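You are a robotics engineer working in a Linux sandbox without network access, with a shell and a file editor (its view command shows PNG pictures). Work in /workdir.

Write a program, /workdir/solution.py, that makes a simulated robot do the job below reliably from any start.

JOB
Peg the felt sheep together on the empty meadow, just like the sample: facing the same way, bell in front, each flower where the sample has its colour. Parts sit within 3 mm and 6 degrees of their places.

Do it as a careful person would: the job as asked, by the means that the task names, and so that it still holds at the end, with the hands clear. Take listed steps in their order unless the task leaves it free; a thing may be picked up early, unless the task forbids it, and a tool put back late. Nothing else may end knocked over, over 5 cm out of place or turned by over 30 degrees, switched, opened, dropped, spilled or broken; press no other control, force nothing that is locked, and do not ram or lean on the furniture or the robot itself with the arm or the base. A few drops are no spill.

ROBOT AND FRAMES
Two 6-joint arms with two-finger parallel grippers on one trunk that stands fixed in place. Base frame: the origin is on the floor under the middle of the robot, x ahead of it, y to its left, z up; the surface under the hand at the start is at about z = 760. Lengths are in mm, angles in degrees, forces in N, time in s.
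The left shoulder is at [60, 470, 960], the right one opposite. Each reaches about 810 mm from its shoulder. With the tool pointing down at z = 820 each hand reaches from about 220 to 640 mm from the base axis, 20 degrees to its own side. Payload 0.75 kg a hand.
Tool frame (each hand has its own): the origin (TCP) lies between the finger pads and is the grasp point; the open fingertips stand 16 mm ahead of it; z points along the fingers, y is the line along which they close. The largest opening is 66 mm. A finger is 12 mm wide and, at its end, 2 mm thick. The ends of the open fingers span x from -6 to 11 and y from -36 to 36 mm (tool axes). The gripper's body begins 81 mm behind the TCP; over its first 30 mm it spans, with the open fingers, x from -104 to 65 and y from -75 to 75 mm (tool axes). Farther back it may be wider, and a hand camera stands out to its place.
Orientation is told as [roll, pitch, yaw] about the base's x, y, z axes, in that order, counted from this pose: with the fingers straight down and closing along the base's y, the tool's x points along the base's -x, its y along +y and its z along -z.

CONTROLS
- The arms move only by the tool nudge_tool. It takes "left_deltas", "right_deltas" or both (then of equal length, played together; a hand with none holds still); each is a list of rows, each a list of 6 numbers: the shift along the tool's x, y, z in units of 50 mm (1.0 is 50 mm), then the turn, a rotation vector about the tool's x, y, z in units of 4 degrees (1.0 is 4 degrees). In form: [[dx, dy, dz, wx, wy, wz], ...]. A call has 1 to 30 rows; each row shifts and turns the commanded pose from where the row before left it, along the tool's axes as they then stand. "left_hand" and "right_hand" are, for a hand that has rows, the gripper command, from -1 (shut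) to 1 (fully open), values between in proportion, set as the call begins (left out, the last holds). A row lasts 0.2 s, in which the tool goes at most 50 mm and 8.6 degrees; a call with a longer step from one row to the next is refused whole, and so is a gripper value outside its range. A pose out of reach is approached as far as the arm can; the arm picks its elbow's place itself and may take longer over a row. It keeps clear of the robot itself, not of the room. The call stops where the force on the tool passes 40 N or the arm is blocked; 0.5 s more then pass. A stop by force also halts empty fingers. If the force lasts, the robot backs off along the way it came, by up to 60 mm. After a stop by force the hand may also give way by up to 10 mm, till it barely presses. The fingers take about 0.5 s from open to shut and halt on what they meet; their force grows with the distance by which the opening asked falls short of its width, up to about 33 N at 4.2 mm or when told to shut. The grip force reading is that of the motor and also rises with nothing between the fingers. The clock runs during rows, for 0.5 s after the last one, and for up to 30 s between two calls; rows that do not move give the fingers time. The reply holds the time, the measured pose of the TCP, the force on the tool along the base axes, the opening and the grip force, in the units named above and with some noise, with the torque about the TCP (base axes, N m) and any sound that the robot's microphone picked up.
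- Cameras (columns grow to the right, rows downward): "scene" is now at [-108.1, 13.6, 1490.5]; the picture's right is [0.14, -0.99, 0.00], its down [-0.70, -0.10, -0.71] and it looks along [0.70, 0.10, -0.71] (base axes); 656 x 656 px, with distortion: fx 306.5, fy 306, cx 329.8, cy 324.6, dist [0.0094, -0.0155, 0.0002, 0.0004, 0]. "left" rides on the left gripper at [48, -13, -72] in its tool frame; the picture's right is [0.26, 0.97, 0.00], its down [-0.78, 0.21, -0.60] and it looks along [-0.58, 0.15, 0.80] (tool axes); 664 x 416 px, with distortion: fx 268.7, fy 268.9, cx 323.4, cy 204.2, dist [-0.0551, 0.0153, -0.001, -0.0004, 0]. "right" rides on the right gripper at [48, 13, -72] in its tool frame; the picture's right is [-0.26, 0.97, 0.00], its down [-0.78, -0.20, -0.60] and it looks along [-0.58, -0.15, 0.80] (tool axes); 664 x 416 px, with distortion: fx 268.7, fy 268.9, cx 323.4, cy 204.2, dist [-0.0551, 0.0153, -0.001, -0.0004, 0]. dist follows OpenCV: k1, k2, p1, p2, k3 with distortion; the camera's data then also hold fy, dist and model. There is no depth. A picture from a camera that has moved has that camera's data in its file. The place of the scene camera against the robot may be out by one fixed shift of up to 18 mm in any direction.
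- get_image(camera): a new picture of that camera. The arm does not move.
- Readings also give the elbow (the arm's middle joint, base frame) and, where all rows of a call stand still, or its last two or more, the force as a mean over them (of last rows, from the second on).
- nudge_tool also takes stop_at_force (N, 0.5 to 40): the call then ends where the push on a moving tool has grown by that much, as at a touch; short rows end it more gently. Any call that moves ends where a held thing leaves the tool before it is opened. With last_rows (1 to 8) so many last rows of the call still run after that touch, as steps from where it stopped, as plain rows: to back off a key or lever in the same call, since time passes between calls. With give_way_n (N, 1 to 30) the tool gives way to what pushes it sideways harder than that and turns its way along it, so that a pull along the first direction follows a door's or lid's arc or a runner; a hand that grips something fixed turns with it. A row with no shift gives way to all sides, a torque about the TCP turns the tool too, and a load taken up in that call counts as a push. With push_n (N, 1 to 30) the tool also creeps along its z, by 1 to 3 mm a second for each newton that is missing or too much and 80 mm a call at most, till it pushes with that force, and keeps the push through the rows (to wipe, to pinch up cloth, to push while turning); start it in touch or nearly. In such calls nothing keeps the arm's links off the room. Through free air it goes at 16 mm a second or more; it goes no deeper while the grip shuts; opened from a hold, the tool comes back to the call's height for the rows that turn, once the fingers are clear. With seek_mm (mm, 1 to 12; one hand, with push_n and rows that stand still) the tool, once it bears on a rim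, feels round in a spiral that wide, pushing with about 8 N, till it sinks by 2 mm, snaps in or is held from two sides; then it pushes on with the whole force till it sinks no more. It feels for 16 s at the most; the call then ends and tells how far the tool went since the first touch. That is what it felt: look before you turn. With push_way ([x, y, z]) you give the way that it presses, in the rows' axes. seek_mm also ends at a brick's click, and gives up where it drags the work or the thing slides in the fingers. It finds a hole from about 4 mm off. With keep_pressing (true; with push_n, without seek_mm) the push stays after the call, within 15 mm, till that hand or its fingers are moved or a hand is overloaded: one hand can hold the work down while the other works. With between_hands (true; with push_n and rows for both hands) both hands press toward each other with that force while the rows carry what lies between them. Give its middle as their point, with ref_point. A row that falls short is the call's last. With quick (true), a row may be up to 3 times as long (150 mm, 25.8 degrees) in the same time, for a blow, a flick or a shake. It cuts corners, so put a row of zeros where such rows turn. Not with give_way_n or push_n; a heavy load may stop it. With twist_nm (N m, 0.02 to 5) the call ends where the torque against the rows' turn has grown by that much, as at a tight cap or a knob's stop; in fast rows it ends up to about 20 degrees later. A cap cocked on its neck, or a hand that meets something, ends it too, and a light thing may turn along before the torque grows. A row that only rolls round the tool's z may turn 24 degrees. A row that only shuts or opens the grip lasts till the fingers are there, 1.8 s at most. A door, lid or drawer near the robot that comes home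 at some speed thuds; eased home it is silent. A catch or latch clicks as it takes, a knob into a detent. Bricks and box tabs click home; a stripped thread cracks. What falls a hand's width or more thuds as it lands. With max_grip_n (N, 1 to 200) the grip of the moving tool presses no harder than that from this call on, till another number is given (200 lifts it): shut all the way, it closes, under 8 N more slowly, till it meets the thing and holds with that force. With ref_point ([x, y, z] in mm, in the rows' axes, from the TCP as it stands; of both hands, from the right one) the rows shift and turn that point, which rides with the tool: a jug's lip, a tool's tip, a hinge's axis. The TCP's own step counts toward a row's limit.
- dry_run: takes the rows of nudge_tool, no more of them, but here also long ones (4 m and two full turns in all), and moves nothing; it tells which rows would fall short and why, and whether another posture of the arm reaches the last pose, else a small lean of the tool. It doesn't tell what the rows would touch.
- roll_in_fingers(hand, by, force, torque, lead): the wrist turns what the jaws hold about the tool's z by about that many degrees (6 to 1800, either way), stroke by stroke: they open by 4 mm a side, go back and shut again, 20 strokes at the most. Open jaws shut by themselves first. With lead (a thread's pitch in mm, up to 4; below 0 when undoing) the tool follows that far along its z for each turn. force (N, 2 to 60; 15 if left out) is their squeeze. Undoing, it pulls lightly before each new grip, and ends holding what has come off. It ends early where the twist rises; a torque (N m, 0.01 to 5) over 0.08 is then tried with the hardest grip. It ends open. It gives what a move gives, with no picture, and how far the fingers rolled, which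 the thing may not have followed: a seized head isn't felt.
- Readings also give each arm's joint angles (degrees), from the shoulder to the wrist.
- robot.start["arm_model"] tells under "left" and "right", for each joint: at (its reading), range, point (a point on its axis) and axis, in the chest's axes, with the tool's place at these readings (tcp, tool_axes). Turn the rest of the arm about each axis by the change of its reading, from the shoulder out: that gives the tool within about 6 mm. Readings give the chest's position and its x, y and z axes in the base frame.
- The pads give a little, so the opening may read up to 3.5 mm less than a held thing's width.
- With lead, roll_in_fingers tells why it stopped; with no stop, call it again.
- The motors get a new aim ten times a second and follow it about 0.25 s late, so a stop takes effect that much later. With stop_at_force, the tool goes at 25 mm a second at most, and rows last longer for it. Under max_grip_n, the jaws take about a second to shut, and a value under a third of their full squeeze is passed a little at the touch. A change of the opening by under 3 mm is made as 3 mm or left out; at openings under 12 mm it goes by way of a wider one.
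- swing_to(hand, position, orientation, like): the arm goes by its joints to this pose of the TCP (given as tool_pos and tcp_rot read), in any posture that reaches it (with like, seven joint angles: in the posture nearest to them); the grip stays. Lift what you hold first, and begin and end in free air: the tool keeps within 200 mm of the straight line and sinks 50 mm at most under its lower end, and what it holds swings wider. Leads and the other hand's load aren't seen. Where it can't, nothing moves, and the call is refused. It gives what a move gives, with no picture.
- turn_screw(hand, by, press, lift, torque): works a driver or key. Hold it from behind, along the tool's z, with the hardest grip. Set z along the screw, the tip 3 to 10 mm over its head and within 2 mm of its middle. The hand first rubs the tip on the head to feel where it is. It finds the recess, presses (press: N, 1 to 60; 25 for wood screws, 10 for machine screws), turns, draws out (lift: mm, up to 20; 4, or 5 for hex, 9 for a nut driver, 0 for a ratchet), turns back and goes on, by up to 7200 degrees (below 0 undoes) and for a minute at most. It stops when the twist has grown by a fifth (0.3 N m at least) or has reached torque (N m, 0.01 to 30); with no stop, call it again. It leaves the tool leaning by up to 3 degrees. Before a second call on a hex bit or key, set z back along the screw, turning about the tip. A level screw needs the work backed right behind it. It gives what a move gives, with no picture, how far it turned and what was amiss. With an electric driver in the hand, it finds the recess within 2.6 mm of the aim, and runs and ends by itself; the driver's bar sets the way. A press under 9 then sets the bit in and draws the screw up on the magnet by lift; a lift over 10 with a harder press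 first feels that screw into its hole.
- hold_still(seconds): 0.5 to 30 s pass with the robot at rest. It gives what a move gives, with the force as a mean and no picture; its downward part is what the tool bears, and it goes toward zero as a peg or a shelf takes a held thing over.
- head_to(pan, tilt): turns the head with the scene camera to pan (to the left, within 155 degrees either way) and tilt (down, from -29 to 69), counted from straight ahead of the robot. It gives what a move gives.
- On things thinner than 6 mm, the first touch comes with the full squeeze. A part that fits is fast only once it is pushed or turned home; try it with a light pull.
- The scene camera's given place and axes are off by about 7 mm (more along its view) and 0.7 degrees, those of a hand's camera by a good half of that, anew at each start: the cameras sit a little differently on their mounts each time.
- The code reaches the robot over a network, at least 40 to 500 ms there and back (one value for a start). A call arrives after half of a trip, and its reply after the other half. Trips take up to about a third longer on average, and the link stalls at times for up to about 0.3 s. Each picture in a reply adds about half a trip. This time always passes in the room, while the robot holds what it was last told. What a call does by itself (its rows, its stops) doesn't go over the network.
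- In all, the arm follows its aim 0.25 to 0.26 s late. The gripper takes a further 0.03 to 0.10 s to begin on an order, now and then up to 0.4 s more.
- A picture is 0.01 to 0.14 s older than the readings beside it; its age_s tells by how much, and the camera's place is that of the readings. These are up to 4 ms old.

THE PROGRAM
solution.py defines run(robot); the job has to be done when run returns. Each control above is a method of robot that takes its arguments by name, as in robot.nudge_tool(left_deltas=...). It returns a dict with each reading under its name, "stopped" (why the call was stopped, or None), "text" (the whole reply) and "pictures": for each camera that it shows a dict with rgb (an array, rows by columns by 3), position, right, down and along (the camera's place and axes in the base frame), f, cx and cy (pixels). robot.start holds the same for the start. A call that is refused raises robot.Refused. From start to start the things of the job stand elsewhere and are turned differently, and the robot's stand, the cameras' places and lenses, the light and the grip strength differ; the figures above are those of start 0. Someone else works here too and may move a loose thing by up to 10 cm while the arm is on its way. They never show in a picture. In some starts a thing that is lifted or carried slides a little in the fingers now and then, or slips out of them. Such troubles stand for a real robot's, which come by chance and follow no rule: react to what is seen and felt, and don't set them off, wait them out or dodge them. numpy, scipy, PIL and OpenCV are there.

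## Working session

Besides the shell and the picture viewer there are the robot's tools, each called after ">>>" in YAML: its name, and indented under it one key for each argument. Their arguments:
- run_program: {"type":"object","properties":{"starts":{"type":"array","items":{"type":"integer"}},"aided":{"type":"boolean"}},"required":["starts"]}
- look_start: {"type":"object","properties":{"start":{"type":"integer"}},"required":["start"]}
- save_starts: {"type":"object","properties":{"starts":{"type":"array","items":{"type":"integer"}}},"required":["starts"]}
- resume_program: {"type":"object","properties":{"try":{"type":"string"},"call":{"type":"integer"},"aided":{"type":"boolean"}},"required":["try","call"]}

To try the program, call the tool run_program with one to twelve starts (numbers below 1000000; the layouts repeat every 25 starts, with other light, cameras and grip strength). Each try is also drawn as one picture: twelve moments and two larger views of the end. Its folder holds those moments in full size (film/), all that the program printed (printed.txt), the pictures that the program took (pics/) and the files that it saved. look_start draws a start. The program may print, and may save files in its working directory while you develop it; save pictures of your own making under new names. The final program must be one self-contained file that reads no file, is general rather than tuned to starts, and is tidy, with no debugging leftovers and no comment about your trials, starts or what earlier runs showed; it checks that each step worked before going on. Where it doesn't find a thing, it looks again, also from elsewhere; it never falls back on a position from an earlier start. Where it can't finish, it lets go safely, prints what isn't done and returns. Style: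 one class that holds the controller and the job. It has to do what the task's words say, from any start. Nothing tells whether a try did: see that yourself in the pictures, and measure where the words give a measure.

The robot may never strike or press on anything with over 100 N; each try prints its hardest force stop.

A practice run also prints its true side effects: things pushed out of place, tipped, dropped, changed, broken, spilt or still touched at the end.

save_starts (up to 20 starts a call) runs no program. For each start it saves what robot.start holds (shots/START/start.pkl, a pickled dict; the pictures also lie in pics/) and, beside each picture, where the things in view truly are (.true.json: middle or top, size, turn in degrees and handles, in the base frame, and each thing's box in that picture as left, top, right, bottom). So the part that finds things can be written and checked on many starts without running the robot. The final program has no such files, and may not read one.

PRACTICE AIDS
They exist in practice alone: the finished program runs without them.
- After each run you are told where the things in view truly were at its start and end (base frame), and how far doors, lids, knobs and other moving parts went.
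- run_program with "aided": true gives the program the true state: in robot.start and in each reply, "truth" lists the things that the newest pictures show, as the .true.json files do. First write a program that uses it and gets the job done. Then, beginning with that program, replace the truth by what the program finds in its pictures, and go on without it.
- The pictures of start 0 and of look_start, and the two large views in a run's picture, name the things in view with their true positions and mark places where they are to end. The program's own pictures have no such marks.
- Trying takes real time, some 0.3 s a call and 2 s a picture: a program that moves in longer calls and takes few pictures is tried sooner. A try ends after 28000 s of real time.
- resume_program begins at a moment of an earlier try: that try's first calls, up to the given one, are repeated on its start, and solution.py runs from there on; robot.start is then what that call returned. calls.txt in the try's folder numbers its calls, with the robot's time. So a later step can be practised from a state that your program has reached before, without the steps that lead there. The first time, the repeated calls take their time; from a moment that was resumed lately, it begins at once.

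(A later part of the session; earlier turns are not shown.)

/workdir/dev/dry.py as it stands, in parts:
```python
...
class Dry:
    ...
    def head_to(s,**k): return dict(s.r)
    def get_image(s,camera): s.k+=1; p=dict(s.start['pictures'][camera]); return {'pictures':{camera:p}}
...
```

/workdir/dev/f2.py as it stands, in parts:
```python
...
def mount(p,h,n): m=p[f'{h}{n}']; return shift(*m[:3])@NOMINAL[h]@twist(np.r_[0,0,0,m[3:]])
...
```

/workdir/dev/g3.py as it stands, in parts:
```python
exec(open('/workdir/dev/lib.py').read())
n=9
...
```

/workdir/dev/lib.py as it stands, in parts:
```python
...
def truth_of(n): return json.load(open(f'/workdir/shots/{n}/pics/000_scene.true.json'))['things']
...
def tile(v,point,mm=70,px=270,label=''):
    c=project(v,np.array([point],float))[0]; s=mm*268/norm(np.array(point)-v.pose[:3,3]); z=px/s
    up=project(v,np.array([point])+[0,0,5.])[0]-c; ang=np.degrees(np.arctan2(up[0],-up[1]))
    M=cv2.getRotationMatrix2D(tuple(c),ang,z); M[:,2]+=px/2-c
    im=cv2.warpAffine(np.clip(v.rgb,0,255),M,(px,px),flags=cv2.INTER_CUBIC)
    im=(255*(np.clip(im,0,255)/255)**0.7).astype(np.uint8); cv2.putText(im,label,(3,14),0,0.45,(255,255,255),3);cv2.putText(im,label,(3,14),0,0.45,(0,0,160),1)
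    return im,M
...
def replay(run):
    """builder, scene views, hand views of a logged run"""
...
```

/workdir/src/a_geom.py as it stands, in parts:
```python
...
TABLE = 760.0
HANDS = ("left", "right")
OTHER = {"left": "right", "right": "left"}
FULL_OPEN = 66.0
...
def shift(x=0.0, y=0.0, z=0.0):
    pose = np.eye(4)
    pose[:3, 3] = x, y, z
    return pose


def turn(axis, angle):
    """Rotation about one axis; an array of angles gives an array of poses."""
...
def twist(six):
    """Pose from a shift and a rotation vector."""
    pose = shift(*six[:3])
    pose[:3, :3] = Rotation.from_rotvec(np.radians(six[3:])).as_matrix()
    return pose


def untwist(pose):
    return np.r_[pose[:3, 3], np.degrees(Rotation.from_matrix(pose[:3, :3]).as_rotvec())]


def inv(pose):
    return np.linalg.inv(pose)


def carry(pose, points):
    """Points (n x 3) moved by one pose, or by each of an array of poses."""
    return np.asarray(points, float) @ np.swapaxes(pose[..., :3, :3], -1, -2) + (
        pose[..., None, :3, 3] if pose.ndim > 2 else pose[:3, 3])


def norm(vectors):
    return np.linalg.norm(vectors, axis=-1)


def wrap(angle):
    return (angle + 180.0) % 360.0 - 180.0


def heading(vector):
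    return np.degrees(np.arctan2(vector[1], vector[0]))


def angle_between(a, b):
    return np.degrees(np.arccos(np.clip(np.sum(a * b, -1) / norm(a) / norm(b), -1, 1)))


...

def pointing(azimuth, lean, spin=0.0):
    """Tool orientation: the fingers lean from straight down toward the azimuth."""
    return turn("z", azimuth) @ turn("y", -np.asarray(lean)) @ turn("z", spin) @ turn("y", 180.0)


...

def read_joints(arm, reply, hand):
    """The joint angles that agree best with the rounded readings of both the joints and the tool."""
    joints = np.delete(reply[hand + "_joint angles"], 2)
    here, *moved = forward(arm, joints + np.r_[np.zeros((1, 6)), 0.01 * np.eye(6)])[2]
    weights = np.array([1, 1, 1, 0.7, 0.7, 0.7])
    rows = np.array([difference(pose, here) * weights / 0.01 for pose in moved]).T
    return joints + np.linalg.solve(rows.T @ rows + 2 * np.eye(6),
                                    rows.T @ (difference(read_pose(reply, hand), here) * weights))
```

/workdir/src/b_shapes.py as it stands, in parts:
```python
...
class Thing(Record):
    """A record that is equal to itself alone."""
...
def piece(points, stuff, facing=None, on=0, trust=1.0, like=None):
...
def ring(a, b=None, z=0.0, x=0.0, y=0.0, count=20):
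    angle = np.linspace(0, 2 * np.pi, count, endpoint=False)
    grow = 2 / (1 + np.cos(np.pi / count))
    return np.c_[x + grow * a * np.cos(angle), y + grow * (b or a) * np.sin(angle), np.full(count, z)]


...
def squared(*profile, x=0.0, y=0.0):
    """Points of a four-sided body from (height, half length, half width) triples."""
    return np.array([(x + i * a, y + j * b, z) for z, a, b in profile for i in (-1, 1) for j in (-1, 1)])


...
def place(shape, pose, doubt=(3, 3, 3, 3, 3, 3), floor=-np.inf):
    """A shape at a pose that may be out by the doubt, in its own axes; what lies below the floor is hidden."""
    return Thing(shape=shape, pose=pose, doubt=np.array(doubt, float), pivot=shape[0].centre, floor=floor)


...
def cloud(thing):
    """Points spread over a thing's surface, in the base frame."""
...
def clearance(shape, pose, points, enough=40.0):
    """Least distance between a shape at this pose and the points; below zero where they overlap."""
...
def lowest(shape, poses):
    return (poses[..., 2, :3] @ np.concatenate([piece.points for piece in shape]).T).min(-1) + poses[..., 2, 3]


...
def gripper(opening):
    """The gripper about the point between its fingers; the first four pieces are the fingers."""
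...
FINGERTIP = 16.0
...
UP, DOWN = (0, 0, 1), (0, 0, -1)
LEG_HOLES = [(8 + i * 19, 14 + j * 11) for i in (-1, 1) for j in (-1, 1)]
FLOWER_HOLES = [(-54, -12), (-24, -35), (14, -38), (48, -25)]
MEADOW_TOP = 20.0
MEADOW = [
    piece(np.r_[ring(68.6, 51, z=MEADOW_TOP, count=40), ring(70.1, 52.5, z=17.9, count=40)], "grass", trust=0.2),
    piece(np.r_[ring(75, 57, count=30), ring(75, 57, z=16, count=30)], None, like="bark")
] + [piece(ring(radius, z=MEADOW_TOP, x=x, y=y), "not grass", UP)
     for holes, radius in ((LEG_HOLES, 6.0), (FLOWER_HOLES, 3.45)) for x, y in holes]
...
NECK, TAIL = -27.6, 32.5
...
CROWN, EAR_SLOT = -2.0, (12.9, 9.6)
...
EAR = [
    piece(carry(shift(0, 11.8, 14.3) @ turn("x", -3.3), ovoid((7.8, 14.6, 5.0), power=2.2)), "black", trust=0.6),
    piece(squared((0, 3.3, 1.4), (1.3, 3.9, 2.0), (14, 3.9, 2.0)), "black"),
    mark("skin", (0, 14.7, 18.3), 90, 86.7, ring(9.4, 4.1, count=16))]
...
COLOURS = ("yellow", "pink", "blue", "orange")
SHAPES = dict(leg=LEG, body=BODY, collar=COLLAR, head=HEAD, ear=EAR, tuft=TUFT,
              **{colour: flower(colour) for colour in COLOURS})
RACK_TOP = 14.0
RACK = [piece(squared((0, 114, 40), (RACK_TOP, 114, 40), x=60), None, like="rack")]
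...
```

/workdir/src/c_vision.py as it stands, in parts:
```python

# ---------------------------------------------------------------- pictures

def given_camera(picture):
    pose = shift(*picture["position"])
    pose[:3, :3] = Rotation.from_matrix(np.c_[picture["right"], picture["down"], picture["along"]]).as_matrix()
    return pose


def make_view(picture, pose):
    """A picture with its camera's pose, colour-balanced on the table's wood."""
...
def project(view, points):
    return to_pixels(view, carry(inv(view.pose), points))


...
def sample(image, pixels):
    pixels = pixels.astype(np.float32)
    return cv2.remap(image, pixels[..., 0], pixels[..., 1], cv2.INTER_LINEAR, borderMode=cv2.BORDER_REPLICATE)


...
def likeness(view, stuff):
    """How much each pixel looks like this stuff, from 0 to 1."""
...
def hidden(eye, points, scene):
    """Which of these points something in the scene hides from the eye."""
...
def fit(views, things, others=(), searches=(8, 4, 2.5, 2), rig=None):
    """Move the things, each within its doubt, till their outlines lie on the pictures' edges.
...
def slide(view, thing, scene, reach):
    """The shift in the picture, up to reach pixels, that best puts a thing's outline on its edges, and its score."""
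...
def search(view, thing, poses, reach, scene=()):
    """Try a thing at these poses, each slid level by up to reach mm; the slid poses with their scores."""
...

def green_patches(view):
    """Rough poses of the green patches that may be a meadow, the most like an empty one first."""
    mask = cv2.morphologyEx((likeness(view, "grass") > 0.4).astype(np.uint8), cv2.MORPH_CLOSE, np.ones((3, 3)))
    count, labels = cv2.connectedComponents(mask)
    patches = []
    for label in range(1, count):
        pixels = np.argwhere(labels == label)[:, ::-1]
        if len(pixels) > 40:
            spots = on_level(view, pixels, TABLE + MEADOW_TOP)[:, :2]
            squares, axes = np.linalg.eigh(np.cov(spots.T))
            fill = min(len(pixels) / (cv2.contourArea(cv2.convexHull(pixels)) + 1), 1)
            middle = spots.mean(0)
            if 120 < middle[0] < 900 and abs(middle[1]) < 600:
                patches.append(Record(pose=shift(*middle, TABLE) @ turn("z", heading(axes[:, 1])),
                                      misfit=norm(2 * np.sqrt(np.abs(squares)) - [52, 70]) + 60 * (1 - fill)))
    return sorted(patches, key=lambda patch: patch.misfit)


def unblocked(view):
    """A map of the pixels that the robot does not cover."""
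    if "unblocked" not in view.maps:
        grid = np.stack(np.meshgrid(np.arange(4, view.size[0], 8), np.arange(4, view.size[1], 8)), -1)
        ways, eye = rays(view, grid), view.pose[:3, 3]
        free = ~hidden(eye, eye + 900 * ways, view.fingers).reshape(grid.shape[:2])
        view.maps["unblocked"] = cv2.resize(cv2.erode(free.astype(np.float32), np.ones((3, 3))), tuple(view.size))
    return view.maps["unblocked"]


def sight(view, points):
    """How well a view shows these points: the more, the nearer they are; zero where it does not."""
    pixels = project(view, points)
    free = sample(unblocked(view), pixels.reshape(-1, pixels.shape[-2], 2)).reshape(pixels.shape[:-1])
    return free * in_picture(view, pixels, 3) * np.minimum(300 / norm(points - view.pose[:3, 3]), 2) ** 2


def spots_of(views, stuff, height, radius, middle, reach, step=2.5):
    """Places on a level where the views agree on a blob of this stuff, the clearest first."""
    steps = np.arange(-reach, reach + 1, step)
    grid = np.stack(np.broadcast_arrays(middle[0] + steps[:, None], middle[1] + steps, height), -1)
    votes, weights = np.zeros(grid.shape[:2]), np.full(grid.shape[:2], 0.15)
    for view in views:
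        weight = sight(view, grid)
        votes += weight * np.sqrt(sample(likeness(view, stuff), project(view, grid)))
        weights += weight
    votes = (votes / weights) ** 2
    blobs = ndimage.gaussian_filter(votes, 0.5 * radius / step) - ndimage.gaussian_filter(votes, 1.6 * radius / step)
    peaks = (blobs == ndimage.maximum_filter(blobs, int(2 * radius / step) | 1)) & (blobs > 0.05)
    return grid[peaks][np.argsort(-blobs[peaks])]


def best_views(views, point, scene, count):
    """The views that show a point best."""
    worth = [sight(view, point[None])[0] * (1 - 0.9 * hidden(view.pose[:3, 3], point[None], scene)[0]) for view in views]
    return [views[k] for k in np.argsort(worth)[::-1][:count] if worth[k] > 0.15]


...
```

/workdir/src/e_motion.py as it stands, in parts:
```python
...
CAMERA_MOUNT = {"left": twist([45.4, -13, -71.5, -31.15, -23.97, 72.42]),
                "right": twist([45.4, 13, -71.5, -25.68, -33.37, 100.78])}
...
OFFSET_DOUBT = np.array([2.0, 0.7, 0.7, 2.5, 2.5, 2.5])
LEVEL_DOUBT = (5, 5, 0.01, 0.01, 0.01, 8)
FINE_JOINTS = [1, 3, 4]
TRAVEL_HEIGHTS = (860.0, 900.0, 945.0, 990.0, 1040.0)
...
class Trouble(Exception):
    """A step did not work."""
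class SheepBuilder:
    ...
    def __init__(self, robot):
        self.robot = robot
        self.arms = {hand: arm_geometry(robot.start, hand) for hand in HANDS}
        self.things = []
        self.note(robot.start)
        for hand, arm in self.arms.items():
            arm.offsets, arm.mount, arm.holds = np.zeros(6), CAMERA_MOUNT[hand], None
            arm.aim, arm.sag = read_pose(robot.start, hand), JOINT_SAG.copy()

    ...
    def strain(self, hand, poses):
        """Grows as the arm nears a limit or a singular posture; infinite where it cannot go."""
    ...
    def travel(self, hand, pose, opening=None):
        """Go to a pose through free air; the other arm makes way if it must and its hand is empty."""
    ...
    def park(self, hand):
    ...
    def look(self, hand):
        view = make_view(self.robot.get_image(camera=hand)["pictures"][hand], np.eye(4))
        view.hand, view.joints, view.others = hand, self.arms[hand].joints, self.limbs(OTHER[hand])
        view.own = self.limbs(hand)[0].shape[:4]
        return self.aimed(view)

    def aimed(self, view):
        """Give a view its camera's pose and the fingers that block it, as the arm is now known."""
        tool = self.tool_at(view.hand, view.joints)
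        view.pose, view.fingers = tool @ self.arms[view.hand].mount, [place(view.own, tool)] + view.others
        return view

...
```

View /workdir/v_a.png

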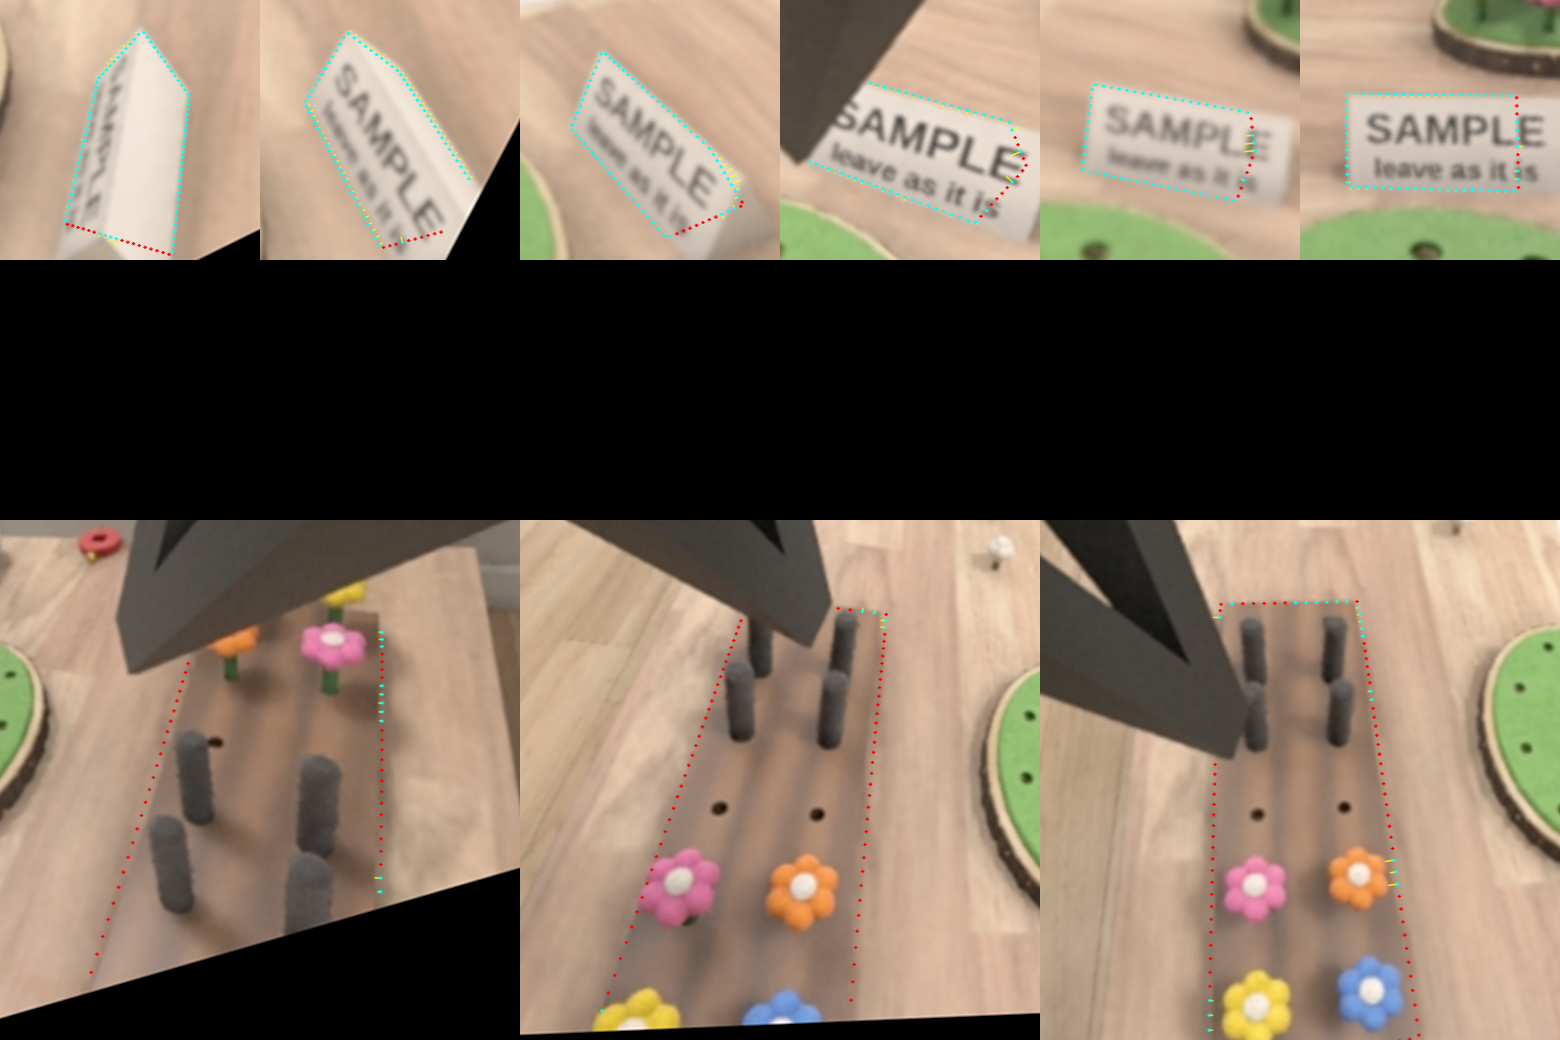

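```bash
cd /workdir; python3 - <<'E'
s=open('src/b_shapes.py').read()
a=s.index('RACK_TOP = 14.0')
s=s[:a]+'''SIGN = [piece(squared((0, 45, 18.3), (36, 45, 0.5)), "wool", trust=0.5)]
RACK_TOP, RACK_FLOOR = 14.0, 4.0
RACK_WIDE_HOLES = [(x, y) for x in (0, 38) for y in (-20, 20)]
RACK_FLOWER_HOLES = [(x, y) for x in (117, 159) for y in (-20, 20)]
RACK_NARROW_HOLES = [(75, -20), (75, 20)] + RACK_FLOWER_HOLES
RACK = [piece(squared((0, 114, 40), (RACK_TOP, 114, 40), x=60), None, like="rack")] + [
    piece(ring(radius, z=RACK_TOP, x=x, y=y), "pit", UP)
    for holes, radius in ((RACK_WIDE_HOLES, 6.0), (RACK_NARROW_HOLES, 3.45)) for x, y in holes]
RACKED = ("leg",) + COLOURS

# For each kind of part: the stuff, middle and radius of its main blob, the turn about its axis after which it looks
# the same (0: any), the force it is gripped with, and the pitch and roll in which it usually rests or may fall.
KINDS = dict(
    body=Record(stuff="wool", middle=(0, 0, 21), radius=28, period=360, squeeze=20,
                usual=[(0, 0)], fallen=[(0, 90), (0, -90), (90, 0), (-90, 0), (-155, 0)]),
    **{colour: Record(stuff=colour, middle=(0, 0, 37), radius=10, period=60, squeeze=6,
                      usual=[(0, 0)], fallen=[(0, 78), (180, 0)]) for colour in COLOURS},
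    collar=Record(stuff="red", middle=(0, 0, 5), radius=14, period=360, squeeze=8, usual=[(0, 0)], fallen=[(0, 90)]),
    head=Record(stuff="black", middle=(0, 0, 15), radius=18, period=360, squeeze=15, usual=[(0, 0)],
                fallen=[(0, 90), (0, -90), (0, 180), (-20, 0), (0, 45), (0, -45), (0, 135), (0, -135)]),
    leg=Record(stuff="black", middle=(0, 0, 32), radius=6, period=0, squeeze=20, usual=[(0, 0)], fallen=[(90, 0)]),
    ear=Record(stuff="black", middle=(0, 10, 13), radius=9, period=360, squeeze=8,
               usual=[(12.6, -28.4), (-12.6, -28.4)], fallen=[(0, 0), (0, 180), (90, 0), (-90, 0)]),
    tuft=Record(stuff="wool", middle=(0, 0, 19.7), radius=9, period=0, squeeze=6, usual=[(0, 0)], fallen=[(70, 0)]))


def resting(kind, tilts, spot, level, step=20):
    """Poses in which a part of this kind may rest on a level with its main blob over a spot."""
    info, poses = KINDS[kind], []
    for pitch, roll in tilts:
        period = info.period if (pitch, roll) in ((0, 0), (180, 0)) else 360
        for yaw in np.arange(0, max(period, 1), step):
            pose = turn("z", yaw) @ turn("x", roll) @ turn("y", pitch)
            poses.append(shift(*(spot[:2] - carry(pose, info.middle)[:2]), level - lowest(SHAPES[kind], pose)) @ pose)
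    return poses


def merged(things, frame):
    """One shape, in this frame, made of several things; what lies below their floors is cut off."""
    shape = []
    for thing in things:
        first = len(shape)
        for old in thing.shape:
            points = carry(thing.pose, old.points)
            if old.solid and points[:, 2].max() > thing.floor + 1:
                points[:, 2] = np.maximum(points[:, 2], thing.floor - 2)
            facing = None if old.solid else frame[:3, :3].T @ thing.pose[:3, :3] @ old.facing
            shape.append(piece(carry(inv(frame), points), old.stuff, facing, old.on + first, old.trust, old.like))
    return shape


def new_seat(kind, base, offset, depth, peck=3.5, tip=(0, 0, 0)):
    """A place for a part: its pose on a base, how deep it goes, how deep it is tried, and where its peg or hole is."""
    return Thing(kind=kind, base=base, offset=offset, depth=depth, peck=peck, tip=np.array(tip, float), part=None)


def sheep_seats(ground, colours, facing):
    """The seats of all parts, each after those that it needs, on the seat that holds the meadow."""
    body = new_seat("body", ground, shift(*np.mean(LEG_HOLES, 0), 50) @ turn("z", facing), 12, 5)
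    head = new_seat("head", body, shift(NECK - 10, 0, 54.5), 16, 4, (10, 0, 0))
    return [*(new_seat("leg", ground, shift(*hole, 6), 14) for hole in LEG_HOLES),
            *(new_seat(colour, ground, shift(*hole, 6), 14) for colour, hole in zip(colours, FLOWER_HOLES)),
            body, new_seat("collar", body, shift(NECK, 0, 45.5), 25, 5), head,
            *(new_seat("ear", head, shift(EAR_SLOT[0], side * EAR_SLOT[1], 22.7) @ turn("z", 90 - 90 * side), 8)
              for side in (1, -1)),
            new_seat("tuft", head, shift(CROWN, 0, 22), 12), new_seat("tuft", body, shift(TAIL, 0, 32), 10.5)]


def seat_pose(seat):
    """Where a seat's part belongs, going by the nearest part below it that is there."""
    return (seat.base.part.pose if seat.base.part else seat_pose(seat.base)) @ seat.offset


def seat_floor(seat):
    """The height below which a seated part is hidden."""
    return seat_pose(seat)[2, 3] + seat.depth + 2 if seat.kind in RACKED + ("ear", "tuft") else -np.inf


def seat_error(seat, pose):
    """How far, in mm and in degrees, a part at this pose is from its seat."""
    error = inv(seat_pose(seat)) @ pose
    keyed = KINDS[seat.kind].period == 360
    middle = np.array(KINDS[seat.kind].middle) * (0.5 if seat.kind in COLOURS else 1)
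    return norm(carry(error, middle) - middle), norm(untwist(error)[3:]) if keyed else angle_between(error[:3, 2], UP)


def grasp_set(kind):
    """Poses of the tool on a part, with their widths and costs; those of a family differ by the part's symmetry."""
    every = range(0, 360, 15)
    contacts = {
        "leg": [((0, 0, 47), every, 11, (11, 6, 3.5), 0)],
        "flower": [((0, 0, 37.4), range(0, 360, 60), 22, (9, 5), 0), ((0, 0, 37.4), range(30, 360, 60), 23.4, (9, 5), 0.5)],
        "body": [((x, 0, 24), (0, 180), 55, (14,), abs(x) / 30) for x in (0, -10, 10)],
        "collar": [((0, 0, 4.4), [a for a in every if abs(a % 180 - 90) > 35], 30, (2.2, 0.5), 0)],
        "head": [((4, 0, 17), (0, 180), 36, (11, 6), 0), ((4, 0, 17), (12, -12, 168, 192), 36.5, (11, 6), 0.6),
                 ((0.5, 0, 13), (90, 270), 55, (8,), 1.0)],
        "ear": [((0, 9.5, 14.4), (90, 270), 15.6, (6, 3.5), 0), ((0, 10, 14.4), (75, 105, 255, 285), 16.5, (6, 3.5), 0.6),
                ((0, 11.8, 14.3), (0, 180), 29, (3,), 1.0)],
        "tuft": [((0, 0, 19.7), every, 19.4, (6.5, 4), 0)],
    }["flower" if kind in COLOURS else kind]
    rows, families = [], {}
    for c, (point, azimuths, width, bites, cost) in enumerate(contacts):
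        for azimuth, lean, spin, bite in itertools.product(azimuths, np.arange(0, 180, 5), (0, 180), bites):
            key = (c, azimuth % (KINDS[kind].period or 1), lean, spin, bite)
            rows.append((shift(*point) @ pointing(azimuth, lean, spin) @ shift(z=bite - FINGERTIP), point, width,
                         cost + 0.3 * bites.index(bite), families.setdefault(key, len(families))))
    if kind == "ear":
        for (pitch, roll), azimuth, lean in itertools.product(KINDS[kind].usual, every, range(0, 60, 10)):
            level = turn("y", -pitch) @ turn("x", -roll) @ pointing(azimuth, lean)
            rows.append((shift(0, 11, 14) @ level @ shift(z=4 - FINGERTIP), (0, 11, 14),
                         np.ptp(EAR[0].points @ level[:3, 1]), 2.0, families.setdefault(len(rows), len(families))))
    return Record(**dict(zip(("pose", "point", "width", "cost", "family"), map(np.array, zip(*rows)))))


GRASPS = {kind: grasp_set(kind) for kind in KINDS}
'''
open('src/b_shapes.py','w').write(s)

s=open('src/a_geom.py').read()
s=s.replace('''def pointing(''','''def align(model, seen):
    """The level pose that lays the model's points best on those seen, and how far each is then off."""
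    model, seen = (np.asarray(points, float)[:, :2] @ [1, 1j] for points in (model, seen))
    spin = np.exp(1j * np.angle(np.vdot(model - model.mean(), seen - seen.mean())))
    origin = seen.mean() - spin * model.mean()
    return shift(origin.real, origin.imag, TABLE) @ turn("z", np.angle(spin, True)), np.abs(origin + spin * model - seen)


def cheapest(bounds, extra, limit=60):
    """The index and the cost of the best choice, each of which costs its bound and an extra that is slow to find."""
    best = (None, np.inf)
    for k in np.argsort(bounds)[:limit]:
        if bounds[k] >= best[1]:
            break
        cost = bounds[k] + extra(k)
        if cost < best[1]:
            best = (k, cost)
    return best


def pointing(''').replace('\n\n\n\ndef read_joints','\n\n\ndef read_joints')
open('src/a_geom.py','w').write(s)

s=open('src/c_vision.py').read()
a=s.index('def spots_of(');b=s.index('def best_views(')
s=s[:a]+'''def vote(views, stuff, points):
    """How well the views agree that this stuff is at each of these points."""
    votes, weights = 0.0, 0.15
    for view in views:
        weight = sight(view, points)
        votes = votes + weight * np.sqrt(sample(likeness(view, stuff), project(view, points)))
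        weights = weights + weight
    return (votes / weights) ** 2


def spots_of(views, stuff, height, radius, step=2.5):
    """Places on a level where the views agree on a blob of this stuff, the clearest first."""
    grid = np.stack(np.broadcast_arrays(np.arange(140, 880, step)[:, None], np.arange(-450, 450, step), height), -1)
    votes = vote(views, stuff, grid)
    blobs = ndimage.gaussian_filter(votes, 0.65 * radius / step) - ndimage.gaussian_filter(votes, 1.8 * radius / step)
    peaks = (blobs == ndimage.maximum_filter(blobs, int(2 * radius / step) | 1)) & (blobs > 0.03)
    return grid[peaks][np.argsort(-blobs[peaks])]


def best_views(views, point, scene, count=5):
    """The views that show the place round a point best."""
    points = point + np.r_[np.zeros((1, 3)), ring(18, count=4)]
    worth = [np.mean(sight(view, points) * (1 - 0.9 * hidden(view.pose[:3, 3], points, scene))) for view in views]
    return [views[k] for k in np.argsort(worth)[::-1][:count] if worth[k] > 0.12]


def rate(views, thing, scene):
    """How well a fitted thing explains the pictures, from 0 to 1."""
    contrast = [slide(view, thing, [thing, *scene, *view.fingers], 1)[1] for view in views]
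    return float(np.sqrt(thing.match * max(np.mean(contrast), 0)))


def recognise(views, shape, poses, scene, floor=-np.inf, doubt=(5, 5, 1.5, 2, 2, 12), reach=8):
    """The shape fitted from the likeliest of these poses, with its rating."""
    tries = []
    if views:
        tried = [search(view, place(shape, None, floor=floor), poses, reach, scene) for view in views[:3]]
        for trials in sorted(zip(*tried), key=lambda trials: -sum(trial.score for trial in trials))[:3]:
            thing = place(shape, max(trials, key=lambda trial: trial.score).pose, doubt, floor)
            fit(views, [thing], scene, (7, 4, 2.5, 2))
            thing.rating = rate(views, thing, scene)
            tries.append(thing)
    return max(tries, key=lambda thing: thing.rating, default=Record(rating=0.0))
'''
s+='''

def green_patches(view):'''+open('src/c_vision.py').read().split('def green_patches(view):')[1].split('\n\n\ndef unblocked')[0]+'\n' if 'def green_patches' not in s else ''
open('src/c_vision.py','w').write(s)
E
grep -n "^def " src/c_vision.py | tr '\n' ' '
cat > src/f_survey.py <<'E'

    # ------------------------------------------------------------ taking stock

    def stance(self, hand, target, swing, lean, spin, distance, back):
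        """A pose high above the work from which the hand's camera takes in the target and what is round it."""
        arm, side = self.arms[hand], 1 if hand == "left" else -1
        outward = heading(target - arm.shoulder)
        pose = pointing(outward + swing * side, lean, spin * side)
        pose[:3, 3] = target - [back, 0, 0] - pose[:3, :3] @ (turn("y", -22)[:3, 2] * distance + arm.mount[:3, 3])
        pose[2, 3] += max(0, SURVEY_HEIGHT - lowest(gripper(FULL_OPEN), pose))
        poses = np.array([shift(*turn("z", outward)[:3, 0] * -step) @ pose for step in range(0, 400, 10)])
        return poses[np.argmin(np.maximum(self.strain(hand, poses), 0.9))]

    def overview(self, target, stances):
        views = []
        for hand in HANDS:
            self.park(OTHER[hand])
            for stance in stances:
                self.travel(hand, self.stance(hand, target, *stance), FULL_OPEN)
                views.append(self.look(hand))
        return views

    def rough_meadows(self):
        """Rough poses of what may be the empty meadow, as the head sees it from one way after another."""
        for pan, tilt in ((0, 45), (25, 50), (-25, 50), (0, 30)):
            for hand in HANDS:
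                self.park(hand)
            self.robot.head_to(pan=pan, tilt=tilt)
            picture = self.robot.get_image(camera="scene")["pictures"]["scene"]
            for patch in green_patches(make_view(picture, given_camera(picture)))[:1]:
                yield patch.pose

    def find_mount(self, hand, views):
        """Where the hand's camera sits, from the fingers in its pictures."""
        rig = Record(doubt=np.array([6, 6, 6, 0.4, 0.4, 0.4]), poses=lambda state: len(views) * [
            shift(*state[:3]) @ CAMERA_MOUNT[hand] @ twist(np.r_[0, 0, 0, state[3:]])])
        for view in views:
            view.pose, view.fingers = CAMERA_MOUNT[hand], []
        fit(views, [place(views[0].own, np.eye(4), [1e-3] * 6)], searches=(40, 25, 12, 6, 3, 2), rig=rig)
        self.arms[hand].mount = views[0].pose

    def calibrate(self, views, things, searches, others=()):
        """Fit these things together with the errors of the joint readings."""
        begin = np.concatenate([self.arms[hand].offsets for hand in HANDS])

        def poses(state):
            for hand, offsets in zip(HANDS, (begin + state).reshape(2, 6)):
                self.arms[hand].offsets = offsets
            return [self.aimed(view).pose for view in views]

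        fit(views, things, others, searches, Record(doubt=np.tile(OFFSET_DOUBT, 2), poses=poses))

    def calibrate_on_meadow(self, views, rough):
        """Calibrate cameras and arms; the meadow's rim is fitted first, then its holes either way round."""
        for hand, arm in self.arms.items():
            arm.offsets = np.zeros(6)
            self.find_mount(hand, [view for view in views if view.hand == hand])
        rim = place(MEADOW[:2], rough, (30, 30, 0.01, 0.01, 0.01, 15))
        self.calibrate(views, [rim], (45, 30, 18, 10, 5))
        tries = [place(MEADOW, rim.pose @ turn("z", angle), LEVEL_DOUBT) for angle in (0, 180)]
        for meadow in tries:
            fit(views, [meadow], searches=(5, 3))
        self.ground.part = max(tries, key=lambda thing: thing.match)
        self.calibrate(views, [self.ground.part], (4, 2.5))
        return self.ground.part.match > 0.7

    def read_sample(self, views):
        """Learn from the sample which colour goes where and which way the sheep faces."""
        spots = [spots_of(views, colour, TABLE + 43, 10)[:3] for colour in COLOURS]
        fits = [(*align(FLOWER_HOLES, [seen[k] for k in order]), [COLOURS[k] for k in order])
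                for seen in itertools.product(*spots) for order in itertools.permutations(range(4))]
        pose, errors, colours = min(fits, key=lambda found: found[1].max(), default=(None, np.array([np.inf]), None))
        if errors.max() > 4:
            return False
        ground = Thing(part=place(MEADOW, pose))
        ways = [sheep_seats(ground, colours, facing) for facing in (0, 180)]
        heads = np.array([[carry(seat_pose(seat), KINDS["head"].middle) for seat in seats if seat.kind == "head"]
                          for seats in ways])
        facing = int(np.argmax(vote(views, "black", heads)))
        things = [ground.part] + [place(SHAPES[seat.kind], seat_pose(seat)) for seat in ways[facing]]
        points = carry(inv(pose), np.concatenate([cloud(thing)[::5] for thing in things]))
        self.fixtures = [place([piece(points[ConvexHull(points).vertices], None, like="sample")], pose)]
        self.seats = sheep_seats(self.ground, colours, 180 * facing)
        return True

    def begin(self):
        """Find the meadow, calibrate the arms on it and read the sample."""
        for rough in self.rough_meadows():
            views = self.overview(carry(rough, [0, 0, MEADOW_TOP]), STANCES)
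            if self.calibrate_on_meadow(views, rough):
                break
        else:
            raise Trouble("the empty meadow is not in sight")
        for offset in ((130, -130, 0), (130, 130, 0), None):
            if self.read_sample(views):
                return views
            if offset:
                views += self.overview(self.ground.part.pose[:3, 3] + offset, STANCES[1:4])
        raise Trouble("the sample is not in sight")

    @property
    def built(self):
        return [seat.part for seat in [self.ground] + self.seats if seat.part]

    @property
    def things(self):
        return self.built + self.loose + self.fixtures + [self.rack.part] * bool(self.rack.part)

    def scene_round(self, point, *but, reach=190):
        return [thing for thing in self.things if thing not in but and norm(thing.pose[:2, 3] - point[:2]) < reach
                + 100 * (thing is self.rack.part)]

    def level_at(self, spot):
        """The height of the table, the rack or the meadow at a spot."""
        for support, top in ((self.rack.part, RACK_TOP), (self.ground.part, MEADOW_TOP)):
            if support and clearance(support.shape, support.pose, [[spot[0], spot[1], TABLE + 7]]) < 0:
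                return TABLE + top
        return TABLE

    def move_built(self, pose):
        """Let the meadow, and all that stands on it, go to this pose."""
        motion = pose @ inv(self.ground.part.pose)
        for thing in self.built:
            thing.pose = motion @ thing.pose

    def refind_meadow(self, views):
        old = self.ground.part.pose
        shape = merged(self.built, old)
        found = recognise(best_views(views, carry(old, [0, 0, 20]), []), shape, [old], [], doubt=LEVEL_DOUBT, reach=15)
        if found.rating < SURE:
            for spot in [spot for spot in spots_of(views, "grass", TABLE + MEADOW_TOP, 55)[:3]
                         if norm(spot - self.fixtures[0].pose[:3, 3]) > 90]:
                poses = [shift(*spot[:2], TABLE) @ turn("z", yaw) for yaw in range(0, 360, 15)]
                found = max(found, recognise(best_views(views, spot, []), shape, poses, [], doubt=LEVEL_DOUBT, reach=35),
                            key=lambda thing: thing.rating)
        if found.rating > LIKELY:
            self.move_built(found.pose)

    def check_seats(self, views):
        """See which parts are in their seats; one that sits badly counts as loose."""
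        for seat in reversed(self.seats):
            later = self.seats[self.seats.index(seat) + 1:]
            if seat.part and not any(other.part and seat.kind in RESTS_ON.get(other.kind, ()) for other in later):
                old, seat.part = seat.part, None
                poses = [old.pose] + [shift(z=z) @ old.pose for z in (5, 10)]
                part = self.recognise_part(views, seat.kind, poses, seat_floor(seat), (3, 3, 3, 4, 4, 4), 4)
                if part.rating > LIKELY:
                    distance, angle = seat_error(seat, part.pose)
                    if distance < 3.5 and angle < 9:
                        seat.part = old
                    else:
                        self.loose.append(part)

    def recognise_part(self, views, kind, poses, floor=-np.inf, doubt=(5, 5, 1.5, 2, 2, 12), reach=8):
        middle = carry(poses[0], KINDS[kind].middle)
        scene = self.scene_round(middle)
        part = recognise(best_views(views, middle, scene), SHAPES[kind], poses, scene, floor, doubt, reach)
        part.kind = kind
        if part.rating and not self.unclaimed(carry(part.pose, KINDS[kind].middle)):
            part.rating = 0.0
        return part

    def unclaimed(self, point):
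        return all(clearance(thing.shape, thing.pose, [point]) > 2 for thing in self.things)

    def wanted(self, kind):
        return (sum(seat.kind == kind and not seat.part for seat in self.seats)
                - sum(part.kind == kind for part in self.loose))

    def find_loose(self, views, kind, fallen):
        """Add the missing parts of a kind that rest in the usual way, or in any way and on anything."""
        info, found = KINDS[kind], []
        racked = kind in RACKED and not fallen
        tilts, doubt = (info.usual + info.fallen, (5, 5, 4, 12, 12, 12)) if fallen else (info.usual, (5, 5, 1.5, 2, 2, 12))
        heights = np.unique([round(carry(resting(kind, [tilt], np.zeros(2), 0, 360)[0], info.middle)[2] / 8) * 8
                             for tilt in tilts])
        for level, height in itertools.product((TABLE, TABLE + RACK_TOP, TABLE + MEADOW_TOP) if fallen else
                                               (TABLE + RACK_FLOOR * racked,), heights):
            spots = [spot for spot in spots_of(views, info.stuff, level + height, info.radius)
                     if self.unclaimed(spot) and (not fallen or self.level_at(spot) == level)]
            for spot in spots[:self.wanted(kind) + 3]:
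                if self.wanted(kind) > 0:
                    poses = [pose for pose in resting(kind, tilts, spot, level)
                             if abs(carry(pose, info.middle)[2] - spot[2]) < 6]
                    part = self.recognise_part(views, kind, poses, TABLE + RACK_TOP + 2 if racked else -np.inf,
                                               doubt, info.radius)
                    (self.loose if part.rating > SURE else found).append(part)
        for part in sorted(found, key=lambda part: -part.rating):
            if self.wanted(kind) > 0 and part.rating > LIKELY and self.unclaimed(carry(part.pose, info.middle)):
                self.loose.append(part)

    def find_rack(self):
        """The rack, from the legs and flowers that stand in it."""
        racked = [part for part in self.loose if part.kind in RACKED and np.isfinite(part.floor)]
        holes = [np.array(RACK_WIDE_HOLES if part.kind == "leg" else RACK_FLOWER_HOLES) for part in racked]
        spots = np.array([part.pose[:3, 3] for part in racked])
        best = []
        for i, j in itertools.combinations(range(len(racked)), 2):
            for pair in itertools.product(holes[i], holes[j]):
                local = carry(inv(align(pair, spots[[i, j]])[0]), spots)[:, :2]
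                matches = [(hole, spot) for mine, at, spot in zip(holes, local, spots) for hole in mine if norm(hole - at) < 3]
                best = max(best, matches, key=len)
        if len(best) > 4 or (len(best) > 2 and not self.rack.part):
            self.rack.part = place(RACK, align(*zip(*best))[0])

    def find_sign(self, views):
        for spot in [spot for spot in spots_of(views, "wool", TABLE + 14, 22) if self.unclaimed(spot)][:3]:
            poses = [shift(*spot[:2], TABLE) @ turn("z", yaw) for yaw in range(0, 180, 15)]
            sign = recognise(best_views(views, spot, self.things), SIGN, poses, self.things, reach=30)
            if sign.rating > LIKELY:
                self.fixtures[1:] = [sign]
                return

    def take_stock(self, views):
        """Find where everything is now, looking again from elsewhere while a part is missing."""
        middle = self.ground.part.pose[:3, 3]
        targets = [self.last_spot, middle + [-170, 0, 0], middle + [0, 200, 0], middle + [0, -200, 0]]
        known, self.loose = self.loose, []
        self.refind_meadow(views)
        self.check_seats(views)
        for old in known:
            part = self.recognise_part(views, old.kind, [old.pose], old.floor, reach=5)
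            if part.rating > SURE and self.wanted(old.kind) > 0:
                self.loose.append(part)
        while True:
            for fallen, kind in itertools.product((False, True), KINDS):
                if self.wanted(kind) > 0:
                    self.find_loose(views, kind, fallen)
                if kind == "leg":
                    self.find_rack()
            if not targets or not any(self.wanted(kind) > 0 for kind in KINDS):
                break
            views = views + self.overview(targets.pop(0), STANCES[1:4])
        if len(self.fixtures) < 2:
            self.find_sign(views)
        self.table += [thing.pose[:2, 3] for thing in self.things]
        return views
E
python3 - <<'E'
s=open('/workdir/src/e_motion.py').read()
s=s.replace('FINE_JOINTS =','''SURVEY_HEIGHT = 940.0
STANCES = [(0, 5, 0, 330, 140), (0, 35, 0, 260, 0), (40, 22, 30, 280, 0), (-40, 22, -30, 280, 0),
           (0, 15, 70, 310, 60), (0, 15, -70, 310, 60)]
SURE, LIKELY = 0.43, 0.31
RESTS_ON = {"body": ("leg",), "collar": ("body",), "head": ("collar", "body"), "ear": ("head",)}
FINE_JOINTS =''',1)
s=s.replace('''        self.things = []
''','''        self.ground, self.rack = Thing(part=None), Thing(part=None)
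        self.seats, self.loose, self.fixtures, self.table = [], [], [], []
        self.last_spot = np.array([450.0, 0.0, TABLE])
''')
open('/workdir/src/e_motion.py','w').write(s)
E
cat > dev/g2.py <<'E'
exec(open('/workdir/dev/lib.py').read())
def kind_of(n): return n.split()[0] if 'flower' in n else 'meadow' if 'meadow' in n else n.split()[-1]
for n in eval(sys.argv[1]):
    b,S,V=replay(glob.glob(f'runs/01[345]_start{n}')[0][5:]);t0=time.time()
    ok=b.calibrate_on_meadow(V,green_patches(S[0])[0].pose),b.read_sample(V)
    b.overview=lambda *a:print('   (more views)') or []
    b.take_stock(V);t1=time.time()
    T=truth_of(n)[:16];off=b.ground.part.pose[:2,3]-T[0]['centre'][:2];line=f"{n} {ok} {''.join(s.kind[0] for s in b.seats[4:8])} {heading(b.seats[8].offset[:,0]):.0f} sign {b.fixtures[-1].__dict__.get('rating',0):.2f} rack {wrap(heading(b.rack.part.pose[:,0])-T[1]['yaw']):.1f} n={len(b.loose)}:"
    for p in b.loose:
        tt=[t for t in T if kind_of(t['name'])==p.kind];m=carry(p.pose,KINDS[p.kind].middle);d=[norm(m[:2]-off-t['centre'][:2]) for t in tt];y=wrap(heading(p.pose[:,0])-tt[np.argmin(d)]['yaw'])*(KINDS[p.kind].period==360)
        if min(d)>6 or abs(y)>7 or p.rating<.45: line+=f' {p.kind} {p.rating:.2f} d{min(d):.0f} y{y:.0f}'
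    print(line,round(t1-t0,1))
    b.robot=None;del b.overview;pickle.dump(b,open(f'/tmp/b{n}.pkl','wb'))
E
python3 dev/g2.py "range(6)" > /tmp/o1 2>&1 & python3 dev/g2.py "range(6,12)" > /tmp/o2 2>&1; wait; cat /tmp/o1 /tmp/o2
```

```text
4:def given_camera(picture): 10:def make_view(picture, pose): 24:def to_pixels(view, local): 35:def project(view, points): 39:def rays(view, pixels): 46:def on_level(view, pixels, height): 52:def in_picture(view, pixels, margin=0.0): 56:def sample(image, pixels): 61:def ramp(value, zero, one): 65:def likeness(view, stuff): 79:def dark(light, zero, one): 83:def darker_than_around(light, size): 110:def hit_depths(eye, ways, pose, piece): 125:def hidden(eye, points, scene): 137:def outline(view, thing, scene, spacing=2.5): 187:def find_edges(view, line, search): 207:def motion_rows(view, line, frame): 215:def fit(views, things, others=(), searches=(8, 4, 2.5, 2), rig=None): 269:def loose_rig(views, centre, doubt): 276:def slide(view, thing, scene, reach): 295:def search(view, thing, poses, reach, scene=()): 308:def green_patches(view): 326:def unblocked(view): 336:def sight(view, points): 343:def vote(views, stuff, points): 353:def spots_of(views, stuff, height, radius, step=2.5): 362:def best_views(views, point, scene, count=5): 369:def rate(views, thing, scene): 375:def recognise(views, shape, poses, scene, floor=-np.inf, doubt=(5, 5, 1.5, 2, 2, 12), reach=8): 0 (True, True) ypbo 0 sign 0.69 rack 0.3 n=15: 8.8
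1 (True, True) ypbo 0 sign 0.75 rack 0.2 n=15: 7.6
2 (True, True) ypbo 0 sign 0.74 rack -0.2 n=15: 8.5
3 (True, True) ypbo 0 sign 0.73 rack 0.5 n=15: 9.8
4 (True, True) ypbo 0 sign 0.69 rack -0.1 n=15: 8.4
5 (True, True) ypbo 0 sign 0.38 rack -0.4 n=15: leg 0.45 d0 y0 leg 0.42 d2 y0 8.9
6 (True, True) ypbo 0 sign 0.68 rack -0.2 n=15: leg 0.44 d1 y0 ear 0.44 d1 y0 8.8
7 (True, True) ypbo 0 sign 0.71 rack -0.6 n=15: leg 0.40 d2 y0 leg 0.39 d1 y0 8.7
8 (True, True) ypbo 0 sign 0.71 rack 0.5 n=15: 8.3
9 (True, True) ypbo 0 sign 0.67 rack 0.5 n=15: 8.3
10 (True, True) ypbo 0 sign 0.67 rack 1.0 n=15: 8.4
11 (True, True) ypbo 0 sign 0.71 rack 1.0 n=15: leg 0.41 d1 y0 8.5
```

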